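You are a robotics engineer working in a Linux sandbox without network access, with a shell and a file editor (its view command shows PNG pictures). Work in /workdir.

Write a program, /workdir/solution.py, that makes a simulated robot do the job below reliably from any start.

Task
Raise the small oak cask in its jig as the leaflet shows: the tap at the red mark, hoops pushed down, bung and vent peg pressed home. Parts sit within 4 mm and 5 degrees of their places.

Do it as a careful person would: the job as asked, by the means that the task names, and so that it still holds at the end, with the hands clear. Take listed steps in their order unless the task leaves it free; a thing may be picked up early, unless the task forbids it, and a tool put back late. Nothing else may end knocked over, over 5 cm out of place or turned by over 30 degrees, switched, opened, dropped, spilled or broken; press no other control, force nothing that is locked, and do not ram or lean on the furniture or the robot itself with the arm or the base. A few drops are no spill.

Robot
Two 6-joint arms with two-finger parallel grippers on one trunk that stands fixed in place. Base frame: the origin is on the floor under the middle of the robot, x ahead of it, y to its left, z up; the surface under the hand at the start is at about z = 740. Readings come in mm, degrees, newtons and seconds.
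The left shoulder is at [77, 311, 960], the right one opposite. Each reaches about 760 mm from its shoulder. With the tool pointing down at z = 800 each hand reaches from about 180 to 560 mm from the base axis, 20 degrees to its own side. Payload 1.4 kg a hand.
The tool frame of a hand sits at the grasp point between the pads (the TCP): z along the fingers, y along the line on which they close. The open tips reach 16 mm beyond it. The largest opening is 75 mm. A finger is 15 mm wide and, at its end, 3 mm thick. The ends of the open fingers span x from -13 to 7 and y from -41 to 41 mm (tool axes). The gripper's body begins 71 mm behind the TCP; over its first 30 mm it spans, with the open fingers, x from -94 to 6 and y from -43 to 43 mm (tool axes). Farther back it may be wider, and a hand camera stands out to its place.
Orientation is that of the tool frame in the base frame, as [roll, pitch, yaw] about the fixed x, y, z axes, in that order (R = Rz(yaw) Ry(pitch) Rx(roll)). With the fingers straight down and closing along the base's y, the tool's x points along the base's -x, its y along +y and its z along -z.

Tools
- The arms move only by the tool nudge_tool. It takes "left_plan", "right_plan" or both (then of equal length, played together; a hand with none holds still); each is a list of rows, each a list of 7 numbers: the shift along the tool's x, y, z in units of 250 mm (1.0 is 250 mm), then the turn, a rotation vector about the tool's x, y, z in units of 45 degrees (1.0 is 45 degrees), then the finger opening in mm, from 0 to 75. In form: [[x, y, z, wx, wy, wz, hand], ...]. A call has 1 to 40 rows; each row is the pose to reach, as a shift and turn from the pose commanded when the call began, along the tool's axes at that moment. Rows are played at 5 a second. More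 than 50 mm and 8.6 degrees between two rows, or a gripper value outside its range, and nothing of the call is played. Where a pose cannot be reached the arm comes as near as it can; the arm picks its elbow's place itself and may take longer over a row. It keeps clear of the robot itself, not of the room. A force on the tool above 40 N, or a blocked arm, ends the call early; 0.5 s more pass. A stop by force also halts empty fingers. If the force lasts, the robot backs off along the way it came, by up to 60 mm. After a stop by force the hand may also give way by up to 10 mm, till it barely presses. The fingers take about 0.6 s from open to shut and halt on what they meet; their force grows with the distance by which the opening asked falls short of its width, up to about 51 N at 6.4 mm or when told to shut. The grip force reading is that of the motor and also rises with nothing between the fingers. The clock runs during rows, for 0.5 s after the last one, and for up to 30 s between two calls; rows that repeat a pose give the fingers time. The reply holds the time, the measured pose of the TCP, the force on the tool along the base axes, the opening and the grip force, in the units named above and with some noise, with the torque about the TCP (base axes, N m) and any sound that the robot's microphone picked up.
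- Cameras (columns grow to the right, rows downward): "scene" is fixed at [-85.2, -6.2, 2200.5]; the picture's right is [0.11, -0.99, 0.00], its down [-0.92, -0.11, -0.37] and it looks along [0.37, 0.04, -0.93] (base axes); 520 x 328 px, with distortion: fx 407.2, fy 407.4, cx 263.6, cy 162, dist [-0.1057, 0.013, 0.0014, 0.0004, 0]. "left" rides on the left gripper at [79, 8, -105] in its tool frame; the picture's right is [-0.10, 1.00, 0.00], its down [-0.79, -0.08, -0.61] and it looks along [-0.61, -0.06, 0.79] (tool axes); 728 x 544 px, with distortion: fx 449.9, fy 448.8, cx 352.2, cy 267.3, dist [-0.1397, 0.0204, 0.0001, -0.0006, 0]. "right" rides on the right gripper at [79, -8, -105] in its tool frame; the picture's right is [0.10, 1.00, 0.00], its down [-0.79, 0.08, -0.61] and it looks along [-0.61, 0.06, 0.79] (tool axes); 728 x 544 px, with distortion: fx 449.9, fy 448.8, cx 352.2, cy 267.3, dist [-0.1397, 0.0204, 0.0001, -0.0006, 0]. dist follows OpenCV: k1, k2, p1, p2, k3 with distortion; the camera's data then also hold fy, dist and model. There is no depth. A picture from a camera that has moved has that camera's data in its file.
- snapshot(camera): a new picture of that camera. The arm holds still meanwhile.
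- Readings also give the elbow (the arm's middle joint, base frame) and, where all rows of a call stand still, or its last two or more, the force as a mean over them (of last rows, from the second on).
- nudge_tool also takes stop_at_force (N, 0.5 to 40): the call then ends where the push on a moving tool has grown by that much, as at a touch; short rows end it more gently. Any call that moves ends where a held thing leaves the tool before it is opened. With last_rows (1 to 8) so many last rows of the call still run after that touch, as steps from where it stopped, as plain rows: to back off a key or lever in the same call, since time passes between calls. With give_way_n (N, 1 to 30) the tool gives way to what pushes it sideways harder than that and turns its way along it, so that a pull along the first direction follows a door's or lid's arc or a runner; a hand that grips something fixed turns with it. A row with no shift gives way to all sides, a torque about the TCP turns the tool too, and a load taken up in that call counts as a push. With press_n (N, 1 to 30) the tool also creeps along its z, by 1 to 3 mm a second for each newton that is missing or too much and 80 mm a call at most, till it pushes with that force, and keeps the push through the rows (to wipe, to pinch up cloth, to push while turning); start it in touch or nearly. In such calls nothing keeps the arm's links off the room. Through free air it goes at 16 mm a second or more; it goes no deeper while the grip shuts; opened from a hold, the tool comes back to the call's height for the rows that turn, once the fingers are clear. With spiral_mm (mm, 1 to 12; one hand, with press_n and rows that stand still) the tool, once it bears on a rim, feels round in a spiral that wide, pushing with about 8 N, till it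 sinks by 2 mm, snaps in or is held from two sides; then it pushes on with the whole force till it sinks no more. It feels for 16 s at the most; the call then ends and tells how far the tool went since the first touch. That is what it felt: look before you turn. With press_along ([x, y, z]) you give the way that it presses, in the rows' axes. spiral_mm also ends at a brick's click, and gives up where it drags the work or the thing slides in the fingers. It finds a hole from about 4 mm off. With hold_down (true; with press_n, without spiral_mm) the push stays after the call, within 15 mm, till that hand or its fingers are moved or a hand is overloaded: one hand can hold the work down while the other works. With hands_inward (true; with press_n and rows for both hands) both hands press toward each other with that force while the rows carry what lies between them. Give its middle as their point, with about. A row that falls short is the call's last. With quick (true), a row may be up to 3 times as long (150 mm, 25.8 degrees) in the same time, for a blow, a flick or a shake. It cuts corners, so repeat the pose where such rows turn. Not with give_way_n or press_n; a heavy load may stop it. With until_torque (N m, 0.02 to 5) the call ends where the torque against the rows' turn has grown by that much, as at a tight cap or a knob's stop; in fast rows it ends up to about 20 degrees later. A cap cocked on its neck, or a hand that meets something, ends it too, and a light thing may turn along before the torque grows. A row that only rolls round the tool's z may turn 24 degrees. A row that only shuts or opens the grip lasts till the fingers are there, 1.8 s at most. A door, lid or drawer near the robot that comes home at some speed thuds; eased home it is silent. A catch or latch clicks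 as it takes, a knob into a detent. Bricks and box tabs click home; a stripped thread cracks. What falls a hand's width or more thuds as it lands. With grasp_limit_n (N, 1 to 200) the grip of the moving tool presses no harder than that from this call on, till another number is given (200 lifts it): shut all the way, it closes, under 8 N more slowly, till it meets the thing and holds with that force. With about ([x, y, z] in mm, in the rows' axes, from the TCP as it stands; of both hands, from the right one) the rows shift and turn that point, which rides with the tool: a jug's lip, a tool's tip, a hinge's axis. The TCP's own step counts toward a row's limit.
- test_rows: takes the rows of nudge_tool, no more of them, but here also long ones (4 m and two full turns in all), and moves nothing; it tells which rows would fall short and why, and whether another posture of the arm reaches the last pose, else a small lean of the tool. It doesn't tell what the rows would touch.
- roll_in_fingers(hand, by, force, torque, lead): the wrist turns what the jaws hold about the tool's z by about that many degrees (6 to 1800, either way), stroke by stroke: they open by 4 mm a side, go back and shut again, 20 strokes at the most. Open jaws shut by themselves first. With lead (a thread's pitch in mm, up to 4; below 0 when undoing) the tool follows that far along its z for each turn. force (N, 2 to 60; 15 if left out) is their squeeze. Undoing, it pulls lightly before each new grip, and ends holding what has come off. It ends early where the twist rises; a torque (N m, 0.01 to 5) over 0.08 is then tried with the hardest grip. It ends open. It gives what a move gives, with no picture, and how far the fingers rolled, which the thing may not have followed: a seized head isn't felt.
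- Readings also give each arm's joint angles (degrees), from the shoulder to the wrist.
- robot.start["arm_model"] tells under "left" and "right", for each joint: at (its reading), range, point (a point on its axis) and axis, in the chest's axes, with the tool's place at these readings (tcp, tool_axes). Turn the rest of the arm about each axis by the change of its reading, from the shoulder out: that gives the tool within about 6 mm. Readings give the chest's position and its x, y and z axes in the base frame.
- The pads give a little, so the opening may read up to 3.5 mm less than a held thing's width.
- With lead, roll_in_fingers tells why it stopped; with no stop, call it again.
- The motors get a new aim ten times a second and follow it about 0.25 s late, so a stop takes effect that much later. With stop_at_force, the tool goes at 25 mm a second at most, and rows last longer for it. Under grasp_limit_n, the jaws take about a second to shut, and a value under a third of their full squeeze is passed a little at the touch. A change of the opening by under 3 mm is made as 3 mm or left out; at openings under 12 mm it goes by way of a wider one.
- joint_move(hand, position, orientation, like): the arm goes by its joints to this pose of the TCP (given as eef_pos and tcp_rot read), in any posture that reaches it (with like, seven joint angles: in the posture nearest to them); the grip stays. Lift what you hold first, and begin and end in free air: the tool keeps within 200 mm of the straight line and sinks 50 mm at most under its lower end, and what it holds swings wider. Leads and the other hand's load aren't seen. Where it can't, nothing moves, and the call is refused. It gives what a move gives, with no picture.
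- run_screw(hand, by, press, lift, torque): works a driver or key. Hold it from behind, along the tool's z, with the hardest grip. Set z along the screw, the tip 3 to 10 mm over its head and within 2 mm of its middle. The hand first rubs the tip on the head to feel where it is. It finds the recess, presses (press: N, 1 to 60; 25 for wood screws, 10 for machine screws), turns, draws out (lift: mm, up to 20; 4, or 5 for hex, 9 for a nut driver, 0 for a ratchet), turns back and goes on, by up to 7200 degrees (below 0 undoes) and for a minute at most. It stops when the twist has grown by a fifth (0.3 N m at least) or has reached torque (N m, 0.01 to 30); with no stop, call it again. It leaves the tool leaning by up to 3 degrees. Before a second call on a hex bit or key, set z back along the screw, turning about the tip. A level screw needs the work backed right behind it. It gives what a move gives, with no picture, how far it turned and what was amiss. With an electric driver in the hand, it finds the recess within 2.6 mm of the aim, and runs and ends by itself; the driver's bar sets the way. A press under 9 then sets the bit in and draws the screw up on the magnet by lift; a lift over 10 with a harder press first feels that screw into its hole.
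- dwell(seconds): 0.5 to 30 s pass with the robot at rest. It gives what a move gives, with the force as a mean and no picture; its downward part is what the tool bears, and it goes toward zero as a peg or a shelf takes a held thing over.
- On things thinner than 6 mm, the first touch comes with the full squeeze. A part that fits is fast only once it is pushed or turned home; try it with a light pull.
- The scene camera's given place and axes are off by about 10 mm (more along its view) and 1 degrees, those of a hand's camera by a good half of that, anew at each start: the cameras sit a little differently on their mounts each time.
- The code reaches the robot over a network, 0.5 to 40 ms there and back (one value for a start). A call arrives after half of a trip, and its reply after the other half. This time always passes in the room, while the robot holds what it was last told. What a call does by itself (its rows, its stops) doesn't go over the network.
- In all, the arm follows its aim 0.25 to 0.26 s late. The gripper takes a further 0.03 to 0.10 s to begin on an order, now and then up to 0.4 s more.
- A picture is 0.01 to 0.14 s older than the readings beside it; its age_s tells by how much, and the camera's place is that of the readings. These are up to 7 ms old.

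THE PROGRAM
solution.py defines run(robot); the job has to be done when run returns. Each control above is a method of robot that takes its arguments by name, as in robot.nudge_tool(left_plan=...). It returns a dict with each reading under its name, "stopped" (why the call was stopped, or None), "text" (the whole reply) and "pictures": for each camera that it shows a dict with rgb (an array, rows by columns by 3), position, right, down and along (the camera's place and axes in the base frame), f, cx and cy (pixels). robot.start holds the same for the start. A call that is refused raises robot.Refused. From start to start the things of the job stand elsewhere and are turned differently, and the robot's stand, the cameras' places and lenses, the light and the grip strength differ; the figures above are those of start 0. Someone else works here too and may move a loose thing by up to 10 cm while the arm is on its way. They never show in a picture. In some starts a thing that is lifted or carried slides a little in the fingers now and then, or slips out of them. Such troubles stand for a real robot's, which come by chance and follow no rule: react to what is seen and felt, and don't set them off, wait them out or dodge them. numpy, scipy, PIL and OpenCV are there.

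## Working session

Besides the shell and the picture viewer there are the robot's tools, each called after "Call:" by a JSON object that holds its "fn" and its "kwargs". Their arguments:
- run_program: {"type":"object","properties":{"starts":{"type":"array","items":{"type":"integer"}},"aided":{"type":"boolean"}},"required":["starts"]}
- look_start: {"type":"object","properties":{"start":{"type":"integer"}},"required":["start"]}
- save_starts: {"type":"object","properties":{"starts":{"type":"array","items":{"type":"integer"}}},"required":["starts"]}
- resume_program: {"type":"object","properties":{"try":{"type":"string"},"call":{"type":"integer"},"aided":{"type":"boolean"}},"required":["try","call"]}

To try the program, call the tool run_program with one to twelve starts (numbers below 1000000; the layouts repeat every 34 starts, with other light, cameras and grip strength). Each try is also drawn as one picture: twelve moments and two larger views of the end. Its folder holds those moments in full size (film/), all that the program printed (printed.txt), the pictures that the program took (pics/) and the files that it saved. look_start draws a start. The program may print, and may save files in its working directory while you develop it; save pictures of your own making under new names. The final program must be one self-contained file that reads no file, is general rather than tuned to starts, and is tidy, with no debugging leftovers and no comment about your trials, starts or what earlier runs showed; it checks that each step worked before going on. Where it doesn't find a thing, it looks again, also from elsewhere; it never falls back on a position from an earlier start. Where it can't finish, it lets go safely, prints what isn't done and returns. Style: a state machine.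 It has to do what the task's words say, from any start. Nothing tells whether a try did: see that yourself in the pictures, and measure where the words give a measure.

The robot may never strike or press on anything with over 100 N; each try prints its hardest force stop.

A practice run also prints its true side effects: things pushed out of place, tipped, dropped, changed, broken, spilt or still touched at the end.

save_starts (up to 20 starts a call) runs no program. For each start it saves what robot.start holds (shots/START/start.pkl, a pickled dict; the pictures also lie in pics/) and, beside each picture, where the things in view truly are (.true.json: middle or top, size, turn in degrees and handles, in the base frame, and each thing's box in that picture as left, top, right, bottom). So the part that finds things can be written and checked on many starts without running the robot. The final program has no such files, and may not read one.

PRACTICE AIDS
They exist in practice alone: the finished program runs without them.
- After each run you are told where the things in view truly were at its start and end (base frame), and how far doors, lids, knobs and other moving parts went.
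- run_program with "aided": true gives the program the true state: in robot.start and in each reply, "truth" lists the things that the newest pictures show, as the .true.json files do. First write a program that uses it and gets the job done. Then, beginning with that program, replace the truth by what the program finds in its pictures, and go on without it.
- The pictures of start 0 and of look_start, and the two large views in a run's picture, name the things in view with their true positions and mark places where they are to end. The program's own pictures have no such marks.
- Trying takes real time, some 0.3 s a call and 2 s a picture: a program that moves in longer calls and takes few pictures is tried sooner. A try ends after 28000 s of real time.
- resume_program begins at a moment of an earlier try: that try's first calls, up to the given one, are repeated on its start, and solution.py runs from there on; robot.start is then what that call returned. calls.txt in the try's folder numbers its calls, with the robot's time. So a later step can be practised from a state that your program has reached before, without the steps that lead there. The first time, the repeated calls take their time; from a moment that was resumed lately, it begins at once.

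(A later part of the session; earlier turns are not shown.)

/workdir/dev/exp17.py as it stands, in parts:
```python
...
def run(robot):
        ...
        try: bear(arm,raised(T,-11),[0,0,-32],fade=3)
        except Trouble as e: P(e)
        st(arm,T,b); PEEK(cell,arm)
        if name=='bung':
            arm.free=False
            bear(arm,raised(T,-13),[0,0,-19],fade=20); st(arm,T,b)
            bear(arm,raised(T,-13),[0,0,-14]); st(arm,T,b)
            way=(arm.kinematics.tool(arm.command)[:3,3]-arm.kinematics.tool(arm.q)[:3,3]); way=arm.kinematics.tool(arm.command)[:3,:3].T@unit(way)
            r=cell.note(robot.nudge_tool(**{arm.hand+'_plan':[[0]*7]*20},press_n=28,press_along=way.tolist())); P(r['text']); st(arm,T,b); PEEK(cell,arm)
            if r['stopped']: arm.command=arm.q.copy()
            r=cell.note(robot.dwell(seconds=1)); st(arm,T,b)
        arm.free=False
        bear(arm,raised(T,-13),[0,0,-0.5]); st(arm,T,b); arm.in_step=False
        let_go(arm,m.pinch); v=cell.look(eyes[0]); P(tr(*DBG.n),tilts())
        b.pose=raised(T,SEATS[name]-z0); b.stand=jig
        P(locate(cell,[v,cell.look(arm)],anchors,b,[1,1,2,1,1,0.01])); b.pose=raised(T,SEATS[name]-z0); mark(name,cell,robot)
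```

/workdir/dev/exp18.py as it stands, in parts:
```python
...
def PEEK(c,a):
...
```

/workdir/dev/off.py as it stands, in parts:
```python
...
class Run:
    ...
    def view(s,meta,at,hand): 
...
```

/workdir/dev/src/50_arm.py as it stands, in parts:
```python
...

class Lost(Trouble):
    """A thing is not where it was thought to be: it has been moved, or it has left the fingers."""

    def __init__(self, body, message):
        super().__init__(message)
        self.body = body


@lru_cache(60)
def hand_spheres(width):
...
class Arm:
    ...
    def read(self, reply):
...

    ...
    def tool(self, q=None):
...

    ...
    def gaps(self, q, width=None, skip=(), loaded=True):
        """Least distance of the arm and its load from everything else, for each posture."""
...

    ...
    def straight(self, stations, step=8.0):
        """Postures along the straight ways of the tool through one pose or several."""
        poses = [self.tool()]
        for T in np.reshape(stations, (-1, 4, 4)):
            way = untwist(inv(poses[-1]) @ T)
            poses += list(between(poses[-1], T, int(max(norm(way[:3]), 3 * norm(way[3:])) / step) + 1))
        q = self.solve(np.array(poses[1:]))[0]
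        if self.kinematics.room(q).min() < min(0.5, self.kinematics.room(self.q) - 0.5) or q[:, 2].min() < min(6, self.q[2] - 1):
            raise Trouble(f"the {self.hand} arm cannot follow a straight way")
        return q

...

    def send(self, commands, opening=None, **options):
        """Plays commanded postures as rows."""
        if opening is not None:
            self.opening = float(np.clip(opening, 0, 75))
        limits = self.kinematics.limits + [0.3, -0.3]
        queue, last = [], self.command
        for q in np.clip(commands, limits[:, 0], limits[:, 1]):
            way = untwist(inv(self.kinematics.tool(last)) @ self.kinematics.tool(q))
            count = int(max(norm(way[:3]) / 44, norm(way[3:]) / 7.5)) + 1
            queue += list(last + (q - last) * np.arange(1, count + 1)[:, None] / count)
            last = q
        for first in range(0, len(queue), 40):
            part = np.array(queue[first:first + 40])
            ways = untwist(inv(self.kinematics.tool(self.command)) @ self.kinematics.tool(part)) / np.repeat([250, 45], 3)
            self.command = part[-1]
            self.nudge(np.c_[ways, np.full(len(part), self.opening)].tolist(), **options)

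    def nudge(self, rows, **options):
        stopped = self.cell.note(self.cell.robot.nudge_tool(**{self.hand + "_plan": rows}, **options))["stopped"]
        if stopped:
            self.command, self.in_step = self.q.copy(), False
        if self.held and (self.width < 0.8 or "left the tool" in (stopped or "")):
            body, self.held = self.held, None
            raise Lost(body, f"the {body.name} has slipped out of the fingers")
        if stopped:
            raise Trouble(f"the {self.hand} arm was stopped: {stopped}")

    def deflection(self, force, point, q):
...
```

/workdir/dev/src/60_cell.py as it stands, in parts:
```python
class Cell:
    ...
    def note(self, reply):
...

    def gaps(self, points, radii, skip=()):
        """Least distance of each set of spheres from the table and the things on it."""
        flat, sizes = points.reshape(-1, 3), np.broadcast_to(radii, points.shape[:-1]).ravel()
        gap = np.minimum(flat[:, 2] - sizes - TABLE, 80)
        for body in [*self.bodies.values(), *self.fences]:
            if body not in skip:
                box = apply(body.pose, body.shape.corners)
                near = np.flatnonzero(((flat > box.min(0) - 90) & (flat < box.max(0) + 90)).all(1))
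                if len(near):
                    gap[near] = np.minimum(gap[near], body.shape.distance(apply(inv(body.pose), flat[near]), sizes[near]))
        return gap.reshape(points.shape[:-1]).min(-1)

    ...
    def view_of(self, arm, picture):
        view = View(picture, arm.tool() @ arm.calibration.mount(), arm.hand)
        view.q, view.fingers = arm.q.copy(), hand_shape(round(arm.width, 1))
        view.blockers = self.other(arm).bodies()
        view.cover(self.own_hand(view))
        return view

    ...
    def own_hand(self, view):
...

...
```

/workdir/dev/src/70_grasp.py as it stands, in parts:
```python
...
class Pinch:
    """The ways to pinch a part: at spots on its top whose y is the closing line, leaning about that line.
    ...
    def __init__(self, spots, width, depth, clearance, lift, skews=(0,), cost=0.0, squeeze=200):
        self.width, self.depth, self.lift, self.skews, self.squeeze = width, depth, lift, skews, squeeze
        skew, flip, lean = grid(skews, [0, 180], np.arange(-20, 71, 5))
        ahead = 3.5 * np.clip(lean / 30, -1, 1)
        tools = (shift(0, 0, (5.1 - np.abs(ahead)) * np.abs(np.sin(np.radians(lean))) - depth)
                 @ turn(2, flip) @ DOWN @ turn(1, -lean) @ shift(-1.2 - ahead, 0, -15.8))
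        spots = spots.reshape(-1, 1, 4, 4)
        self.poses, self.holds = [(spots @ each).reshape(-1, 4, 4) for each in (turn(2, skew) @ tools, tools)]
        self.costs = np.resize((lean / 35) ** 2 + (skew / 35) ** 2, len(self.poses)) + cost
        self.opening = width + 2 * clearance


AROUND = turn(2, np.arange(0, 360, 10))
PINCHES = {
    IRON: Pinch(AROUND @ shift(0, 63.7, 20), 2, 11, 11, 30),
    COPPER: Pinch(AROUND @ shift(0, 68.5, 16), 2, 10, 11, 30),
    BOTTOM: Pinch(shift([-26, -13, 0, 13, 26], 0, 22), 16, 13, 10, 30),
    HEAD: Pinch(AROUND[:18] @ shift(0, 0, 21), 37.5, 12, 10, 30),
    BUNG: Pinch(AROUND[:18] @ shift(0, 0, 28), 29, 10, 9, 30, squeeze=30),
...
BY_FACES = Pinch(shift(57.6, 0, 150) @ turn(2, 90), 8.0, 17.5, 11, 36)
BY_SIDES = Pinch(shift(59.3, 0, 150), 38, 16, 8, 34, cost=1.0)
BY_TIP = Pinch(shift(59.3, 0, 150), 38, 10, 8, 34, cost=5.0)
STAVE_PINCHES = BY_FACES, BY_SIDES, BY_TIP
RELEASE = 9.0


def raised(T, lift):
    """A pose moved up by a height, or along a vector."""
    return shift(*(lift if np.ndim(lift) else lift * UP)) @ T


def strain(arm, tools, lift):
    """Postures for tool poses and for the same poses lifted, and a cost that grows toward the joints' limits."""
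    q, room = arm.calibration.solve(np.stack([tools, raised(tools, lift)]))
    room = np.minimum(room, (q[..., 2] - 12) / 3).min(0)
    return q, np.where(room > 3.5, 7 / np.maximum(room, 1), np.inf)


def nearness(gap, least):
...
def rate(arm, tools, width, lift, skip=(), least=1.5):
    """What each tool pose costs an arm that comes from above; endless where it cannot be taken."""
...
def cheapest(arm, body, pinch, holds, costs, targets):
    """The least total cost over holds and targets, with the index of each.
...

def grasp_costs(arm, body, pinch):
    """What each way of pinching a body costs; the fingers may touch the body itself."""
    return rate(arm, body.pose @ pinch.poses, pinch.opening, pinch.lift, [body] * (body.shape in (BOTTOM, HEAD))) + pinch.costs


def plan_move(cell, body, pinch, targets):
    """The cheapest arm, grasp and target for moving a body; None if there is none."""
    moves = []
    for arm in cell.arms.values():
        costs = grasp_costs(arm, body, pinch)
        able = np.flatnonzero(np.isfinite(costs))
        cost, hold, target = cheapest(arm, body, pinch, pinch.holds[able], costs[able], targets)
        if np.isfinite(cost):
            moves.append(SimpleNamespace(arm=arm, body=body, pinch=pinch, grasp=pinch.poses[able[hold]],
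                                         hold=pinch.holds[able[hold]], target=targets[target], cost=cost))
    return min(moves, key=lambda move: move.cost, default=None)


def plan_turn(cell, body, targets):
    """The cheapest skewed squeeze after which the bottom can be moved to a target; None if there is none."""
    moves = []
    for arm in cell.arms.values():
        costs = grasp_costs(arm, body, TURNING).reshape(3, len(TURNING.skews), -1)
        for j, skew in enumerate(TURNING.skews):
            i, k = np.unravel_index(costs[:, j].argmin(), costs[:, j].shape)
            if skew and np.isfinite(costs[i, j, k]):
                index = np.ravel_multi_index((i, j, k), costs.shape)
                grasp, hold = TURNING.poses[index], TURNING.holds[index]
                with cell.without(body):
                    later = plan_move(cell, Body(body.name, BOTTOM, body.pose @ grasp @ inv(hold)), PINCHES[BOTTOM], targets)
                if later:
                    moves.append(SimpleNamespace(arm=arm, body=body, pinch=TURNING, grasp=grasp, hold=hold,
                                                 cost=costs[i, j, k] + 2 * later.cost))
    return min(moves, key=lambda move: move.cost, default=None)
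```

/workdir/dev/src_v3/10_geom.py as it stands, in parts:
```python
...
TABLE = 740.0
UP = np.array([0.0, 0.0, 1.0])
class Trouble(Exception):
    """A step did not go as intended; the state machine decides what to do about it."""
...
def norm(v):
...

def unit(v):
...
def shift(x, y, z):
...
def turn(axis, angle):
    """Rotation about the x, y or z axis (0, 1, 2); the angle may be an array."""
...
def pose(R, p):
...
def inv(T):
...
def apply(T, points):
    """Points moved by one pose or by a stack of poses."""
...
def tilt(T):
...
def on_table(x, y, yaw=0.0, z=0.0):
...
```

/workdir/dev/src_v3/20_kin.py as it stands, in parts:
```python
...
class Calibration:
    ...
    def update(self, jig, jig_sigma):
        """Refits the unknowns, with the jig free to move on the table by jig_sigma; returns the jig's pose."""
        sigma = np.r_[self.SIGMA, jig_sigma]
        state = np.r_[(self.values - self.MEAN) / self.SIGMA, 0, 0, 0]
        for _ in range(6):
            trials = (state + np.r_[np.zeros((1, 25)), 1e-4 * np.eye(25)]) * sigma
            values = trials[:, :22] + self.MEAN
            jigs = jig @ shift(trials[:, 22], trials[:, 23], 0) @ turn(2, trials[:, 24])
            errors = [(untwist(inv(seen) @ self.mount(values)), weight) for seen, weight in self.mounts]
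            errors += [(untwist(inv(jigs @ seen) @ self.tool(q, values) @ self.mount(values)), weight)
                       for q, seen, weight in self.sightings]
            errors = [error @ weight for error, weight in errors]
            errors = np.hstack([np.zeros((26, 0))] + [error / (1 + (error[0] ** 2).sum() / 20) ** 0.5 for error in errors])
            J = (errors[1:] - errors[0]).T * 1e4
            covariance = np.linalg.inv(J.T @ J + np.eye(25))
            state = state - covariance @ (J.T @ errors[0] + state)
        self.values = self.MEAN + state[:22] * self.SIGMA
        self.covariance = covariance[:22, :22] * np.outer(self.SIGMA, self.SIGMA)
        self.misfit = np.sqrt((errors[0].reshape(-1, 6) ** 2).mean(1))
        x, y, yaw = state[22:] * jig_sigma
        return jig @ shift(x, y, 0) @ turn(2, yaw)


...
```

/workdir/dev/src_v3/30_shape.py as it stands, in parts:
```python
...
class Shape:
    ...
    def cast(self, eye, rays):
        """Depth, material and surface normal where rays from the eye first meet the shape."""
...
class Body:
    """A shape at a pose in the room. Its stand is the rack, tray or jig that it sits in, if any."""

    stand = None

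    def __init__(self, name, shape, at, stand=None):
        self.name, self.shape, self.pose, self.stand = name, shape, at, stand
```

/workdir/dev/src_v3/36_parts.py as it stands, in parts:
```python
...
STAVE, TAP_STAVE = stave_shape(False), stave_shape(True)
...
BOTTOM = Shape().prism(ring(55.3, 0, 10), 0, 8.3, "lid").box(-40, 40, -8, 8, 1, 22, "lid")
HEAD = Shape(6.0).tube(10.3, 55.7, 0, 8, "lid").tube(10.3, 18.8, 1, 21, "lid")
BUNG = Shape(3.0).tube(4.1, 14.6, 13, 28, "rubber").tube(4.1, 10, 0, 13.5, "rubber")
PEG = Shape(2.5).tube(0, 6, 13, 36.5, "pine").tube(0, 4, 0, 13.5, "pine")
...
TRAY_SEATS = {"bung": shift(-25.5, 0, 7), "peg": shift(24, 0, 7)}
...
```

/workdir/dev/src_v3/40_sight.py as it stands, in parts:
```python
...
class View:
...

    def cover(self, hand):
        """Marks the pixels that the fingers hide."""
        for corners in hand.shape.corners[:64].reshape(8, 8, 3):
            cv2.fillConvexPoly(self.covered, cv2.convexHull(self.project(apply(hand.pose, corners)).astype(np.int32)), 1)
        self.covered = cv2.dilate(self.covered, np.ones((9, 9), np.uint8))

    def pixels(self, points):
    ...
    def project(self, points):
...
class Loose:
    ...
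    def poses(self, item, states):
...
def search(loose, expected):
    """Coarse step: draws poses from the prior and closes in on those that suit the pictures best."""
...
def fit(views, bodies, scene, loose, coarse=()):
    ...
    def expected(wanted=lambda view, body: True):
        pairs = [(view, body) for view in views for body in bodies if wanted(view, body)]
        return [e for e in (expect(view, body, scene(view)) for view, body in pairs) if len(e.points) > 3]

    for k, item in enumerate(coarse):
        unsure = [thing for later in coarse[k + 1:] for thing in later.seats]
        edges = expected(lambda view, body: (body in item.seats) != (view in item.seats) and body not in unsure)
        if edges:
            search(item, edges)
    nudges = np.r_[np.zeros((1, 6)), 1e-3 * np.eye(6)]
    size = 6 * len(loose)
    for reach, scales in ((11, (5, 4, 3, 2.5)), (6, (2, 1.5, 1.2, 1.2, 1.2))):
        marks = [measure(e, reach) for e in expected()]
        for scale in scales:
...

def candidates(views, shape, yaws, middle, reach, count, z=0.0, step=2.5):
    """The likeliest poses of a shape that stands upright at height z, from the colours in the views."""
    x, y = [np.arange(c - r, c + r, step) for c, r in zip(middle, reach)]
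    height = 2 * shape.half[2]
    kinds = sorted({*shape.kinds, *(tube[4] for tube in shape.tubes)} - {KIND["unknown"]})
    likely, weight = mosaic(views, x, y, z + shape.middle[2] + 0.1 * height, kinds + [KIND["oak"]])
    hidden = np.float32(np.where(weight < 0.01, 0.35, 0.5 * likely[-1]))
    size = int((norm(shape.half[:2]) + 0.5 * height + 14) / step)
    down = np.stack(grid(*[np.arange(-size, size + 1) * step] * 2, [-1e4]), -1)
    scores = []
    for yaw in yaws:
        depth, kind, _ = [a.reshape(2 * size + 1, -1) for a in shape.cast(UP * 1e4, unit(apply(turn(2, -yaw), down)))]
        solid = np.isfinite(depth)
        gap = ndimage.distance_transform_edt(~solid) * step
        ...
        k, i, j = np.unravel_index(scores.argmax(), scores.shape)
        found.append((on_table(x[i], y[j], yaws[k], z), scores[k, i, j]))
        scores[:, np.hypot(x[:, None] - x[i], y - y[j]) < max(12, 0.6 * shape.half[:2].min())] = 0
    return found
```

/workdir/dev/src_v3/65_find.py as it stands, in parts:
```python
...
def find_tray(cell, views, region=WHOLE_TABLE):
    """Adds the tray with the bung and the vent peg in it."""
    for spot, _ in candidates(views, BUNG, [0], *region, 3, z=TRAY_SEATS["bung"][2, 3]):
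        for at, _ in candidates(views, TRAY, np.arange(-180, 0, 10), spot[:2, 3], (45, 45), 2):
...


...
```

View /workdir/runs/041_start4/pics/000_scene.png

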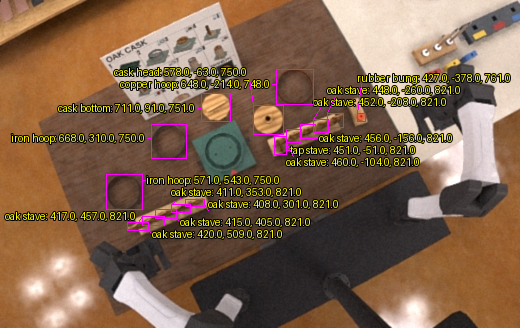

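```bash
cd /workdir; grep -h "left the tool" runs/*/log.txt | cut -c1-260 | head -20; ls runs/038_start14 | head -30; grep -n "left the tool" runs/*/calls.txt | cut -c1-220 | head; tail -3 runs/038_start14/calls.txt | cut -c1-300; cat dev/off.py; cat dev/ck.py; cat dev/show.py
```

```text
[100 234s 17s] REPLY nudge_tool stopped in row 10 (left hand): the held thing left the tool; the commanded pose is now the measured one ["left joints allow a turn about the tool's z of: [90.0, -150.0]", 'stopped in row 10 (left hand): the held thing left the t
<run_path>.Trouble: the left arm was stopped: stopped in row 10 (left hand): the held thing left the tool; the commanded pose is now the measured one
[213 476s 37s] REPLY nudge_tool stopped in row 8 (right hand): the held thing left the tool; the commanded pose is now the measured one ["right joints allow a turn about the tool's z of: [20.0, -220.0]", 'stopped in row 8 (right hand): the held thing left the 
<run_path>.Trouble: the right arm was stopped: stopped in row 8 (right hand): the held thing left the tool; the commanded pose is now the measured one
[247 545s 52s] REPLY nudge_tool stopped in row 6 (right hand): the held thing left the tool; the commanded pose is now the measured one ["right joints allow a turn about the tool's z of: [50.0, -50.0]", 'stopped in row 6 (right hand): the held thing left the t
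[329 686s 62s] REPLY nudge_tool stopped in row 7 (left hand): the held thing left the tool; the commanded pose is now the measured one ["left joints allow a turn about the tool's z of: [90.0, -150.0]", 'stopped in row 7 (left hand): the held thing left the too
[70 171s 22s] REPLY nudge_tool stopped in row 7 (left hand): the held thing left the tool; the commanded pose is now the measured one ["left joints allow a turn about the tool's z of: [10.0, -220.0]", 'stopped in row 7 (left hand): the held thing left the tool
[685 1416s 20s] REPLY nudge_tool stopped in row 6 (right hand): the held thing left the tool; the commanded pose is now the measured one ["right joints allow a turn about the tool's z of: [190.0, -50.0]", 'stopped in row 6 (right hand): the held thing left the
<run_path>.Trouble: the right arm was stopped: stopped in row 6 (right hand): the held thing left the tool; the commanded pose is now the measured one
[686 1424s 1s] REPLY nudge_tool stopped in row 13 (right hand): the held thing left the tool; the commanded pose is now the measured one ["right joints allow a turn about the tool's z of: [140.0, -110.0]", 'heard: thud', 'stopped in row 13 (right hand): the he
calls.txt
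film
film.png
fits.pkl
log.txt
pics
printed.txt
solution.py
684 1419.2 s nudge_tool
685 1420.3 s nudge_tool
686 1424.7 s nudge_tool
from core import *
import glob,os,json,re
SH={k:v for k,v in list(globals().items()) if isinstance(v,Shape)}
def unsh(s):
    if isinstance(s,str): return SH[s]
    o=Shape(); o.planes,o.kinds,o.tubes,o.edges=s[1:5]; o._cover(s[5]); return o
class Run:
    def __init__(s,name):
        s.dir=glob.glob('/workdir/runs/%s*'%name)[0] if not os.path.isdir('/workdir/runs/'+name) else '/workdir/runs/'+name
        D=pickle.load(open(s.dir+'/fits.pkl','rb')); s.fits,s.log=D[:2]
        s.files=sorted([f for f in glob.glob(s.dir+'/pics/*.png') if not os.path.basename(f).startswith('000')],key=lambda f:int(os.path.basename(f).split('_')[0]))
        s.snaps=[int(l.split()[0]) for l in open(s.dir+'/calls.txt') if 'snapshot' in l]
        ks=[v[0]['k'] for r in s.fits for v in r['views'] if 'k' in v[0]]; s.skip=len(s.files)-1-max(ks) if ks and 'RESUME' in open(s.dir+('/log.txt' if os.path.exists(s.dir+'/log.txt') else '/printed.txt')).read(300) else 0
        if len(D)>2: s.skip=len(s.files)-D[2]
        s.start=int(s.dir.split('start')[-1].split('_')[0])
    def rgb(s,meta):
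        n,c=meta['id'].split('_'); n=int(n)
        f=s.dir+'/pics/000_%s.png'%c if n==0 else s.files[meta['k']+s.skip if 'k' in meta else s.snaps.index(n)]
        return cv2.imread(f)[:,:,::-1].copy()
    def view(s,meta,at,hand): 
        v=View(dict(meta,rgb=s.rgb(meta)),at,hand); v.meta=meta; return v
    def survey(s):
        V,jig,cal=s.log[0]; st=pickle.load(open('/workdir/shots/%d/start.pkl'%(s.start%34),'rb')); cell=Cell(SimpleNamespace(start=st))
        for h,a in cell.arms.items(): a.calibration.values,a.calibration.sightings,a.calibration.mounts=cal[h]
        cell.add('jig',JIG,jig); out=[]
        for meta,at,hand,q,bl in V:
            v=s.view(meta,at,hand); v.q=q; v.fingers=hand_shape(75); v.blockers=[Body(n,unsh(x),p) for n,x,p in bl]; v.cover(cell.own_hand(v)); out.append(v)
        return cell,out
    def show(s,k,scale=1,crop=None,after=True):
        r=s.fits[k]; B=[Body(n,unsh(x),p1 if after else p0) for n,x,p0,p1 in r['B']]; out=[]
        for (meta,at,hand,sc),at1 in zip(r['views'],r['after']):
            v=s.view(meta,at1 if after else at,hand); im=overlay(v,[B[i] for i in r['bodies']],[B[i] for i in sc],scale,crop)
            cv2.putText(im:=np.ascontiguousarray(im),'#%d %s'%(k,meta['id']),(4,34),0,0.55,(0,255,255),1,cv2.LINE_AA); out.append(im)
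        return out
from off import *
import io
def load(run,n):
    G={k:v for k,v in vars(sys.modules['core']).items()}
    class U(pickle.Unpickler):
        def persistent_load(s,k): return SimpleNamespace(start=None) if k=='ROBOT' else (list(PINCHES.values())[int(k[3:])] if k.startswith('PIN') else G[k])
        def find_class(s,m,n): return G[n] if m=='<run_path>' else super().find_class(m,n)
    return U(io.BytesIO(pickle.load(open(f'/workdir/runs/{run}/ckpt_{n:04d}.pkl','rb'))[2])).load()
from off import *
r=Run(sys.argv[1]); ks=[]
for a in sys.argv[2:]:
    if a.startswith('-'): continue
    ks+=list(range(int(a.split(':')[0]),int(a.split(':')[1]))) if ':' in a else [int(a)]
o=dict(a[1:].split('=') for a in sys.argv[2:] if a.startswith('-'))
sc=float(o.get('s',1)); crop=tuple(map(int,o['c'].split(','))) if 'c' in o else None
ims=[im[:int(440*sc)] if not crop else im for k in ks for im in r.show(k,sc,crop,not o.get('b'))]
sheet(ims,'/workdir/pics/a.png',int(o.get('n',2)),None,float(o.get('z',1)))
```

```bash
cd /workdir/dev; cp -r src src_v4; python - <<'E'
import re
def sub(f,a,b,n=1):
    s=open('src/'+f).read(); assert s.count(a)>=1,(f,a); 
    if n: assert s.count(a)==n,(f,a,s.count(a))
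    open('src/'+f,'w').write(s.replace(a,b))
# --- sight
sub('40_sight.py','''    def cover(self, hand):
        """Marks the pixels that the fingers hide."""
        for corners in hand.shape.corners[:64].reshape(8, 8, 3):
            cv2.fillConvexPoly(self.covered, cv2.convexHull(self.project(apply(hand.pose, corners)).astype(np.int32)), 1)
        self.covered = cv2.dilate(self.covered, np.ones((9, 9), np.uint8))
''','''    def cover(self, blocks):
        """Marks the pixels that convex blocks hide, each given by its corners."""
        for corners in blocks:
            outline = cv2.convexHull(self.project(corners).astype(np.int32))
            cv2.fillConvexPoly(self.covered, outline, 1)
            cv2.polylines(self.covered, [outline], True, 1, 8)
''')
sub('60_cell.py','view.cover(self.own_hand(view))','view.cover(apply(arm.tool(), view.fingers.corners[:64].reshape(8, 8, 3)))')
sub('40_sight.py','''def candidates(views, shape, yaws, middle, reach, count, z=0.0, step=2.5):
    """The likeliest poses of a shape that stands upright at height z, from the colours in the views."""
    x, y = [np.arange(c - r, c + r, step) for c, r in zip(middle, reach)]
    height = 2 * shape.half[2]
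''','''def candidates(views, shape, yaws, middle, reach, count, rest=np.eye(4), step=2.5):
    """The likeliest poses of a shape that rests on the table in a given way, from the colours in the views."""
    x, y = [np.arange(c - r, c + r, step) for c, r in zip(middle, reach)]
    corners = apply(rest, shape.corners)
    _, width, height = np.ptp(corners, axis=0)
''')
sub('40_sight.py','z + shape.middle[2] + 0.1 * height','corners[:, 2].min() + 0.6 * height')
sub('40_sight.py','int((norm(shape.half[:2]) + 0.5 * height + 14) / step)','int((norm(corners[:, :2]).max() + 0.5 * height + 14) / step)')
sub('40_sight.py','''        depth, kind, _ = [a.reshape(2 * size + 1, -1) for a in shape.cast(UP * 1e4, unit(apply(turn(2, -yaw), down)))]
''','''        back = inv(turn(2, yaw) @ rest)
        depth, kind, _ = [a.reshape(2 * size + 1, -1) for a in shape.cast(apply(back, UP * 1e4), unit(down) @ back[:3, :3].T)]
''')
sub('40_sight.py','on_table(x[i], y[j], yaws[k], z), scores[k, i, j])','on_table(x[i], y[j], yaws[k]) @ rest, scores[k, i, j])')
sub('40_sight.py','max(12, 0.6 * shape.half[:2].min())','max(12, 0.3 * width)')
sub('65_find.py','z=TRAY_SEATS["bung"][2, 3]','shift(0, 0, TRAY_SEATS["bung"][2, 3])')
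sub('20_kin.py','        self.misfit = np.sqrt((errors[0].reshape(-1, 6) ** 2).mean(1))\n','')
sub('30_shape.py','''    stand = None

''','')
# --- arm
sub('50_arm.py','''class Lost(Trouble):
    """A thing is not where it was thought to be: it has been moved, or it has left the fingers."""

    def __init__(self, body, message):
        super().__init__(message)
        self.body = body


''','')
sub('50_arm.py','''        if self.held and (self.width < 0.8 or "left the tool" in (stopped or "")):
            body, self.held = self.held, None
            raise Lost(body, f"the {body.name} has slipped out of the fingers")
        if stopped:
            raise Trouble(f"the {self.hand} arm was stopped: {stopped}")
''','''            self.cell.note(self.cell.robot.nudge_tool(**{self.hand + "_plan": [[0.0] * 6 + [self.opening]] * 3}))
        if self.held and self.width < 0.8:
            body, self.held = self.held, None
            raise Trouble(f"the {body.name} has slipped out of the fingers")
        if stopped and not (options and "left the tool" in stopped):
            raise Trouble(f"the {self.hand} arm was {stopped}")
''')
sub('50_arm.py','def send(self, commands, opening=None, **options):','def send(self, commands, opening=None):')
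sub('50_arm.py','.tolist(), **options)','.tolist())')
sub('60_cell.py','''    def gaps(self, points, radii, skip=()):
        """Least distance of each set of spheres from the table and the things on it."""''','''    def gaps(self, points, radii, skip=(), floor=TABLE):
        """Least distance of each set of spheres from the table and the things on it."""''')
sub('60_cell.py','flat[:, 2] - sizes - TABLE','flat[:, 2] - sizes - floor')
for f in ('80_handle.py','85_steps.py','87_top.py'):
    s=open('src/'+f).read(); s=re.sub(r'raise Lost\(\w+, ','raise Trouble(',s); s=re.sub(r' +PEEK\(.*\)\n','',s); open('src/'+f,'w').write(s)
E
grep -n "Lost\|PEEK" src/*.py; grep -n "def search" src/*.py; sed -n 1,30p ../runs/038_start14/printed.txt | cut -c1-200; grep -h -A3 "left the tool" ../runs/02[0-4]*/log.txt | grep -v REPLY | cut -c1-200 | head
```

```text
src/40_sight.py:196:def search(loose, expected):
CRASH Lost('the bung has slipped out of the fingers')
[247 545s 52s] TROUBLE the first rack stave 3 has slipped out of the fingers
Traceback (most recent call last):
  File "solution.py", line 1914, in run
--
[329 686s 62s] LOST the first rack stave 1 has slipped out of the fingers {'name': 'oak stave', 'centre': [376.0, -108.0, 821.0], 'size': [43.0, 17.0, 150.0], 'yaw': -76.0, 'tilt': 2, 'foot_top_z': [7
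[334 691s 62s]  fit#139 locate ['334_left'] first rack 0.95/0.00/51 first rack stave 3 0.88/0.72/34 first rack stave 4 0.91/0.70/22 [ 0.4  2.6 -2.1  0.2 -0.3  0. ]
[334 691s 63s]  fit#140 locate ['334_left'] first rack 0.96/0.00/50 first rack stave 3 0.90/0.71/50 first rack stave 4 0.91/0.70/21 first rack stave 1 0.84/0.67/12 [-0.9 -0.4 -0.  -0.2  1.   0.4] [-0.
--
Traceback (most recent call last):
  File "solution.py", line 1965, in run
```

```bash
cd /workdir/dev; cat > ed.py <<'E'
import re
def sub(f,a,b,n=1):
    s=open('/workdir/dev/src/'+f).read(); assert s.count(a)>=1,(f,a)
    if n: assert s.count(a)==n,(f,a,s.count(a))
    open('/workdir/dev/src/'+f,'w').write(s.replace(a,b))
def cut(f,start,end,new=''):
    s=open('/workdir/dev/src/'+f).read(); i=s.index(start); j=s.index(end,i+1) if end else len(s)
    open('/workdir/dev/src/'+f,'w').write(s[:i]+new+s[j:])
def app(f,t): open('/workdir/dev/src/'+f,'a').write(t)
E
python - <<'E'
from ed import *
sub('50_arm.py','''            self.cell.note(self.cell.robot.nudge_tool(**{self.hand + "_plan": [[0.0] * 6 + [self.opening]] * 3}))
        if self.held and self.width < 0.8:''','''        if self.held and (self.width < 0.8 or "left the tool" in (stopped or "")):''')
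sub('40_sight.py','def search(loose, expected):','def close_in(loose, expected):')
sub('40_sight.py','            search(item, edges)','            close_in(item, edges)')
app('36_parts.py','''

def resting(shape, roll, pitch):
    """The pose of a shape that is rolled about its z, tipped over, and laid on the plane z = 0."""
    turned = turn(1, -pitch) @ turn(2, roll) @ shift(*-shape.middle)
    return shift(0, 0, -apply(turned, shape.corners)[:, 2].min()) @ turned


FALLEN = {STAVE: [(0, 90), (180, 90), (108, 90), (-108, 90)], TAP_STAVE: [(0, 90), (85, 90), (-85, 90)],
          BUNG: [(0, 0), (0, 90)], PEG: [(0, 0), (0, 90)]}
''')
# --- grasps
sub('70_grasp.py','''STAVE_PINCHES = BY_FACES, BY_SIDES, BY_TIP
RELEASE = 9.0
''','''STAVE_PINCHES = BY_FACES, BY_SIDES, BY_TIP
ALONG = shift(0, 0, [50, 65, 80, 95])
BY_EDGES = Pinch(ALONG[:, None] @ shift([70, 52.8], 0, 0) @ turn(2, [0, 180]) @ turn(1, 90), 42, 12.5, 9, 45)
BY_BELLY = Pinch(shift(61.4, [21, -21], 78) @ turn(2, [90, -90]) @ turn(1, 90), 16, 22, 11, 45)
LYING_PINCHES = {
    STAVE: (BY_EDGES, BY_BELLY),
    TAP_STAVE: (BY_EDGES, BY_BELLY),
    BUNG: (Pinch(AROUND @ shift(14.6, 0, 21) @ turn(1, 90), 29, 21, 10, 35, squeeze=30),),
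    PEG: (Pinch(AROUND @ shift(6, 0, 28) @ turn(1, 90), 12, 9.5, 10, 35),),
}
RELEASE = 9.0


def lying(body):
    return body.shape in LYING_PINCHES and tilt(body.pose) > 45
''')
sub('70_grasp.py','''        self.costs = np.resize(''','''        self.ups = np.repeat(spots[:, 0, :3, 2], len(tools), axis=0)
        self.costs = np.resize(''')
cut('70_grasp.py','def grasp_costs','def plan_move','''def grasp_costs(arm, body, pinch):
    """What each way of pinching a body from above costs; the fingers may touch a lid itself."""
    costs, up = pinch.costs.copy(), pinch.ups @ body.pose[2, :3]
    above = up >= max(up.max() - 0.005, 0.7)
    costs[above] += rate(arm, body.pose @ pinch.poses[above], pinch.opening, pinch.lift, [body] * (body.shape in (BOTTOM, HEAD)))
    return np.where(above, costs, np.inf)


''')
sub('70_grasp.py','''def plan_move(cell, body, pinch, targets):
    """The cheapest arm, grasp and target for moving a body; None if there is none."""
    moves = []
''','''def plan_move(cell, body, targets):
    """The cheapest arm, grasp and target for moving a body; None if there is none."""
    moves, pinch = [], LYING_PINCHES[body.shape][0] if lying(body) else PINCHES[body.shape]
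''')
sub('70_grasp.py','body.pose @ grasp @ inv(hold)), PINCHES[BOTTOM], targets)','body.pose @ grasp @ inv(hold)), targets)')
sub('70_grasp.py','''        cost, hold, target = cheapest(''','''        cost, hold, _ = cheapest(''')
sub('70_grasp.py','''hold=pinch.holds[able[hold]], target=targets[target], cost=cost))''','''hold=pinch.holds[able[hold]], cost=cost))''')
E
sed -n 1,25p src/70_grasp.py
```

```text
# ---------------------------------------------------------------- choosing grasps

class Pinch:
    """The ways to pinch a part: at spots on its top whose y is the closing line, leaning about that line.

    With a skew the fingers come down turned by so many degrees, and their squeeze turns the part square to them.
    """

    def __init__(self, spots, width, depth, clearance, lift, skews=(0,), cost=0.0, squeeze=200):
        self.width, self.depth, self.lift, self.skews, self.squeeze = width, depth, lift, skews, squeeze
        skew, flip, lean = grid(skews, [0, 180], np.arange(-20, 71, 5))
        ahead = 3.5 * np.clip(lean / 30, -1, 1)
        tools = (shift(0, 0, (5.1 - np.abs(ahead)) * np.abs(np.sin(np.radians(lean))) - depth)
                 @ turn(2, flip) @ DOWN @ turn(1, -lean) @ shift(-1.2 - ahead, 0, -15.8))
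        spots = spots.reshape(-1, 1, 4, 4)
        self.poses, self.holds = [(spots @ each).reshape(-1, 4, 4) for each in (turn(2, skew) @ tools, tools)]
        self.ups = np.repeat(spots[:, 0, :3, 2], len(tools), axis=0)
        self.costs = np.resize((lean / 35) ** 2 + (skew / 35) ** 2, len(self.poses)) + cost
        self.opening = width + 2 * clearance


AROUND = turn(2, np.arange(0, 360, 10))
PINCHES = {
```

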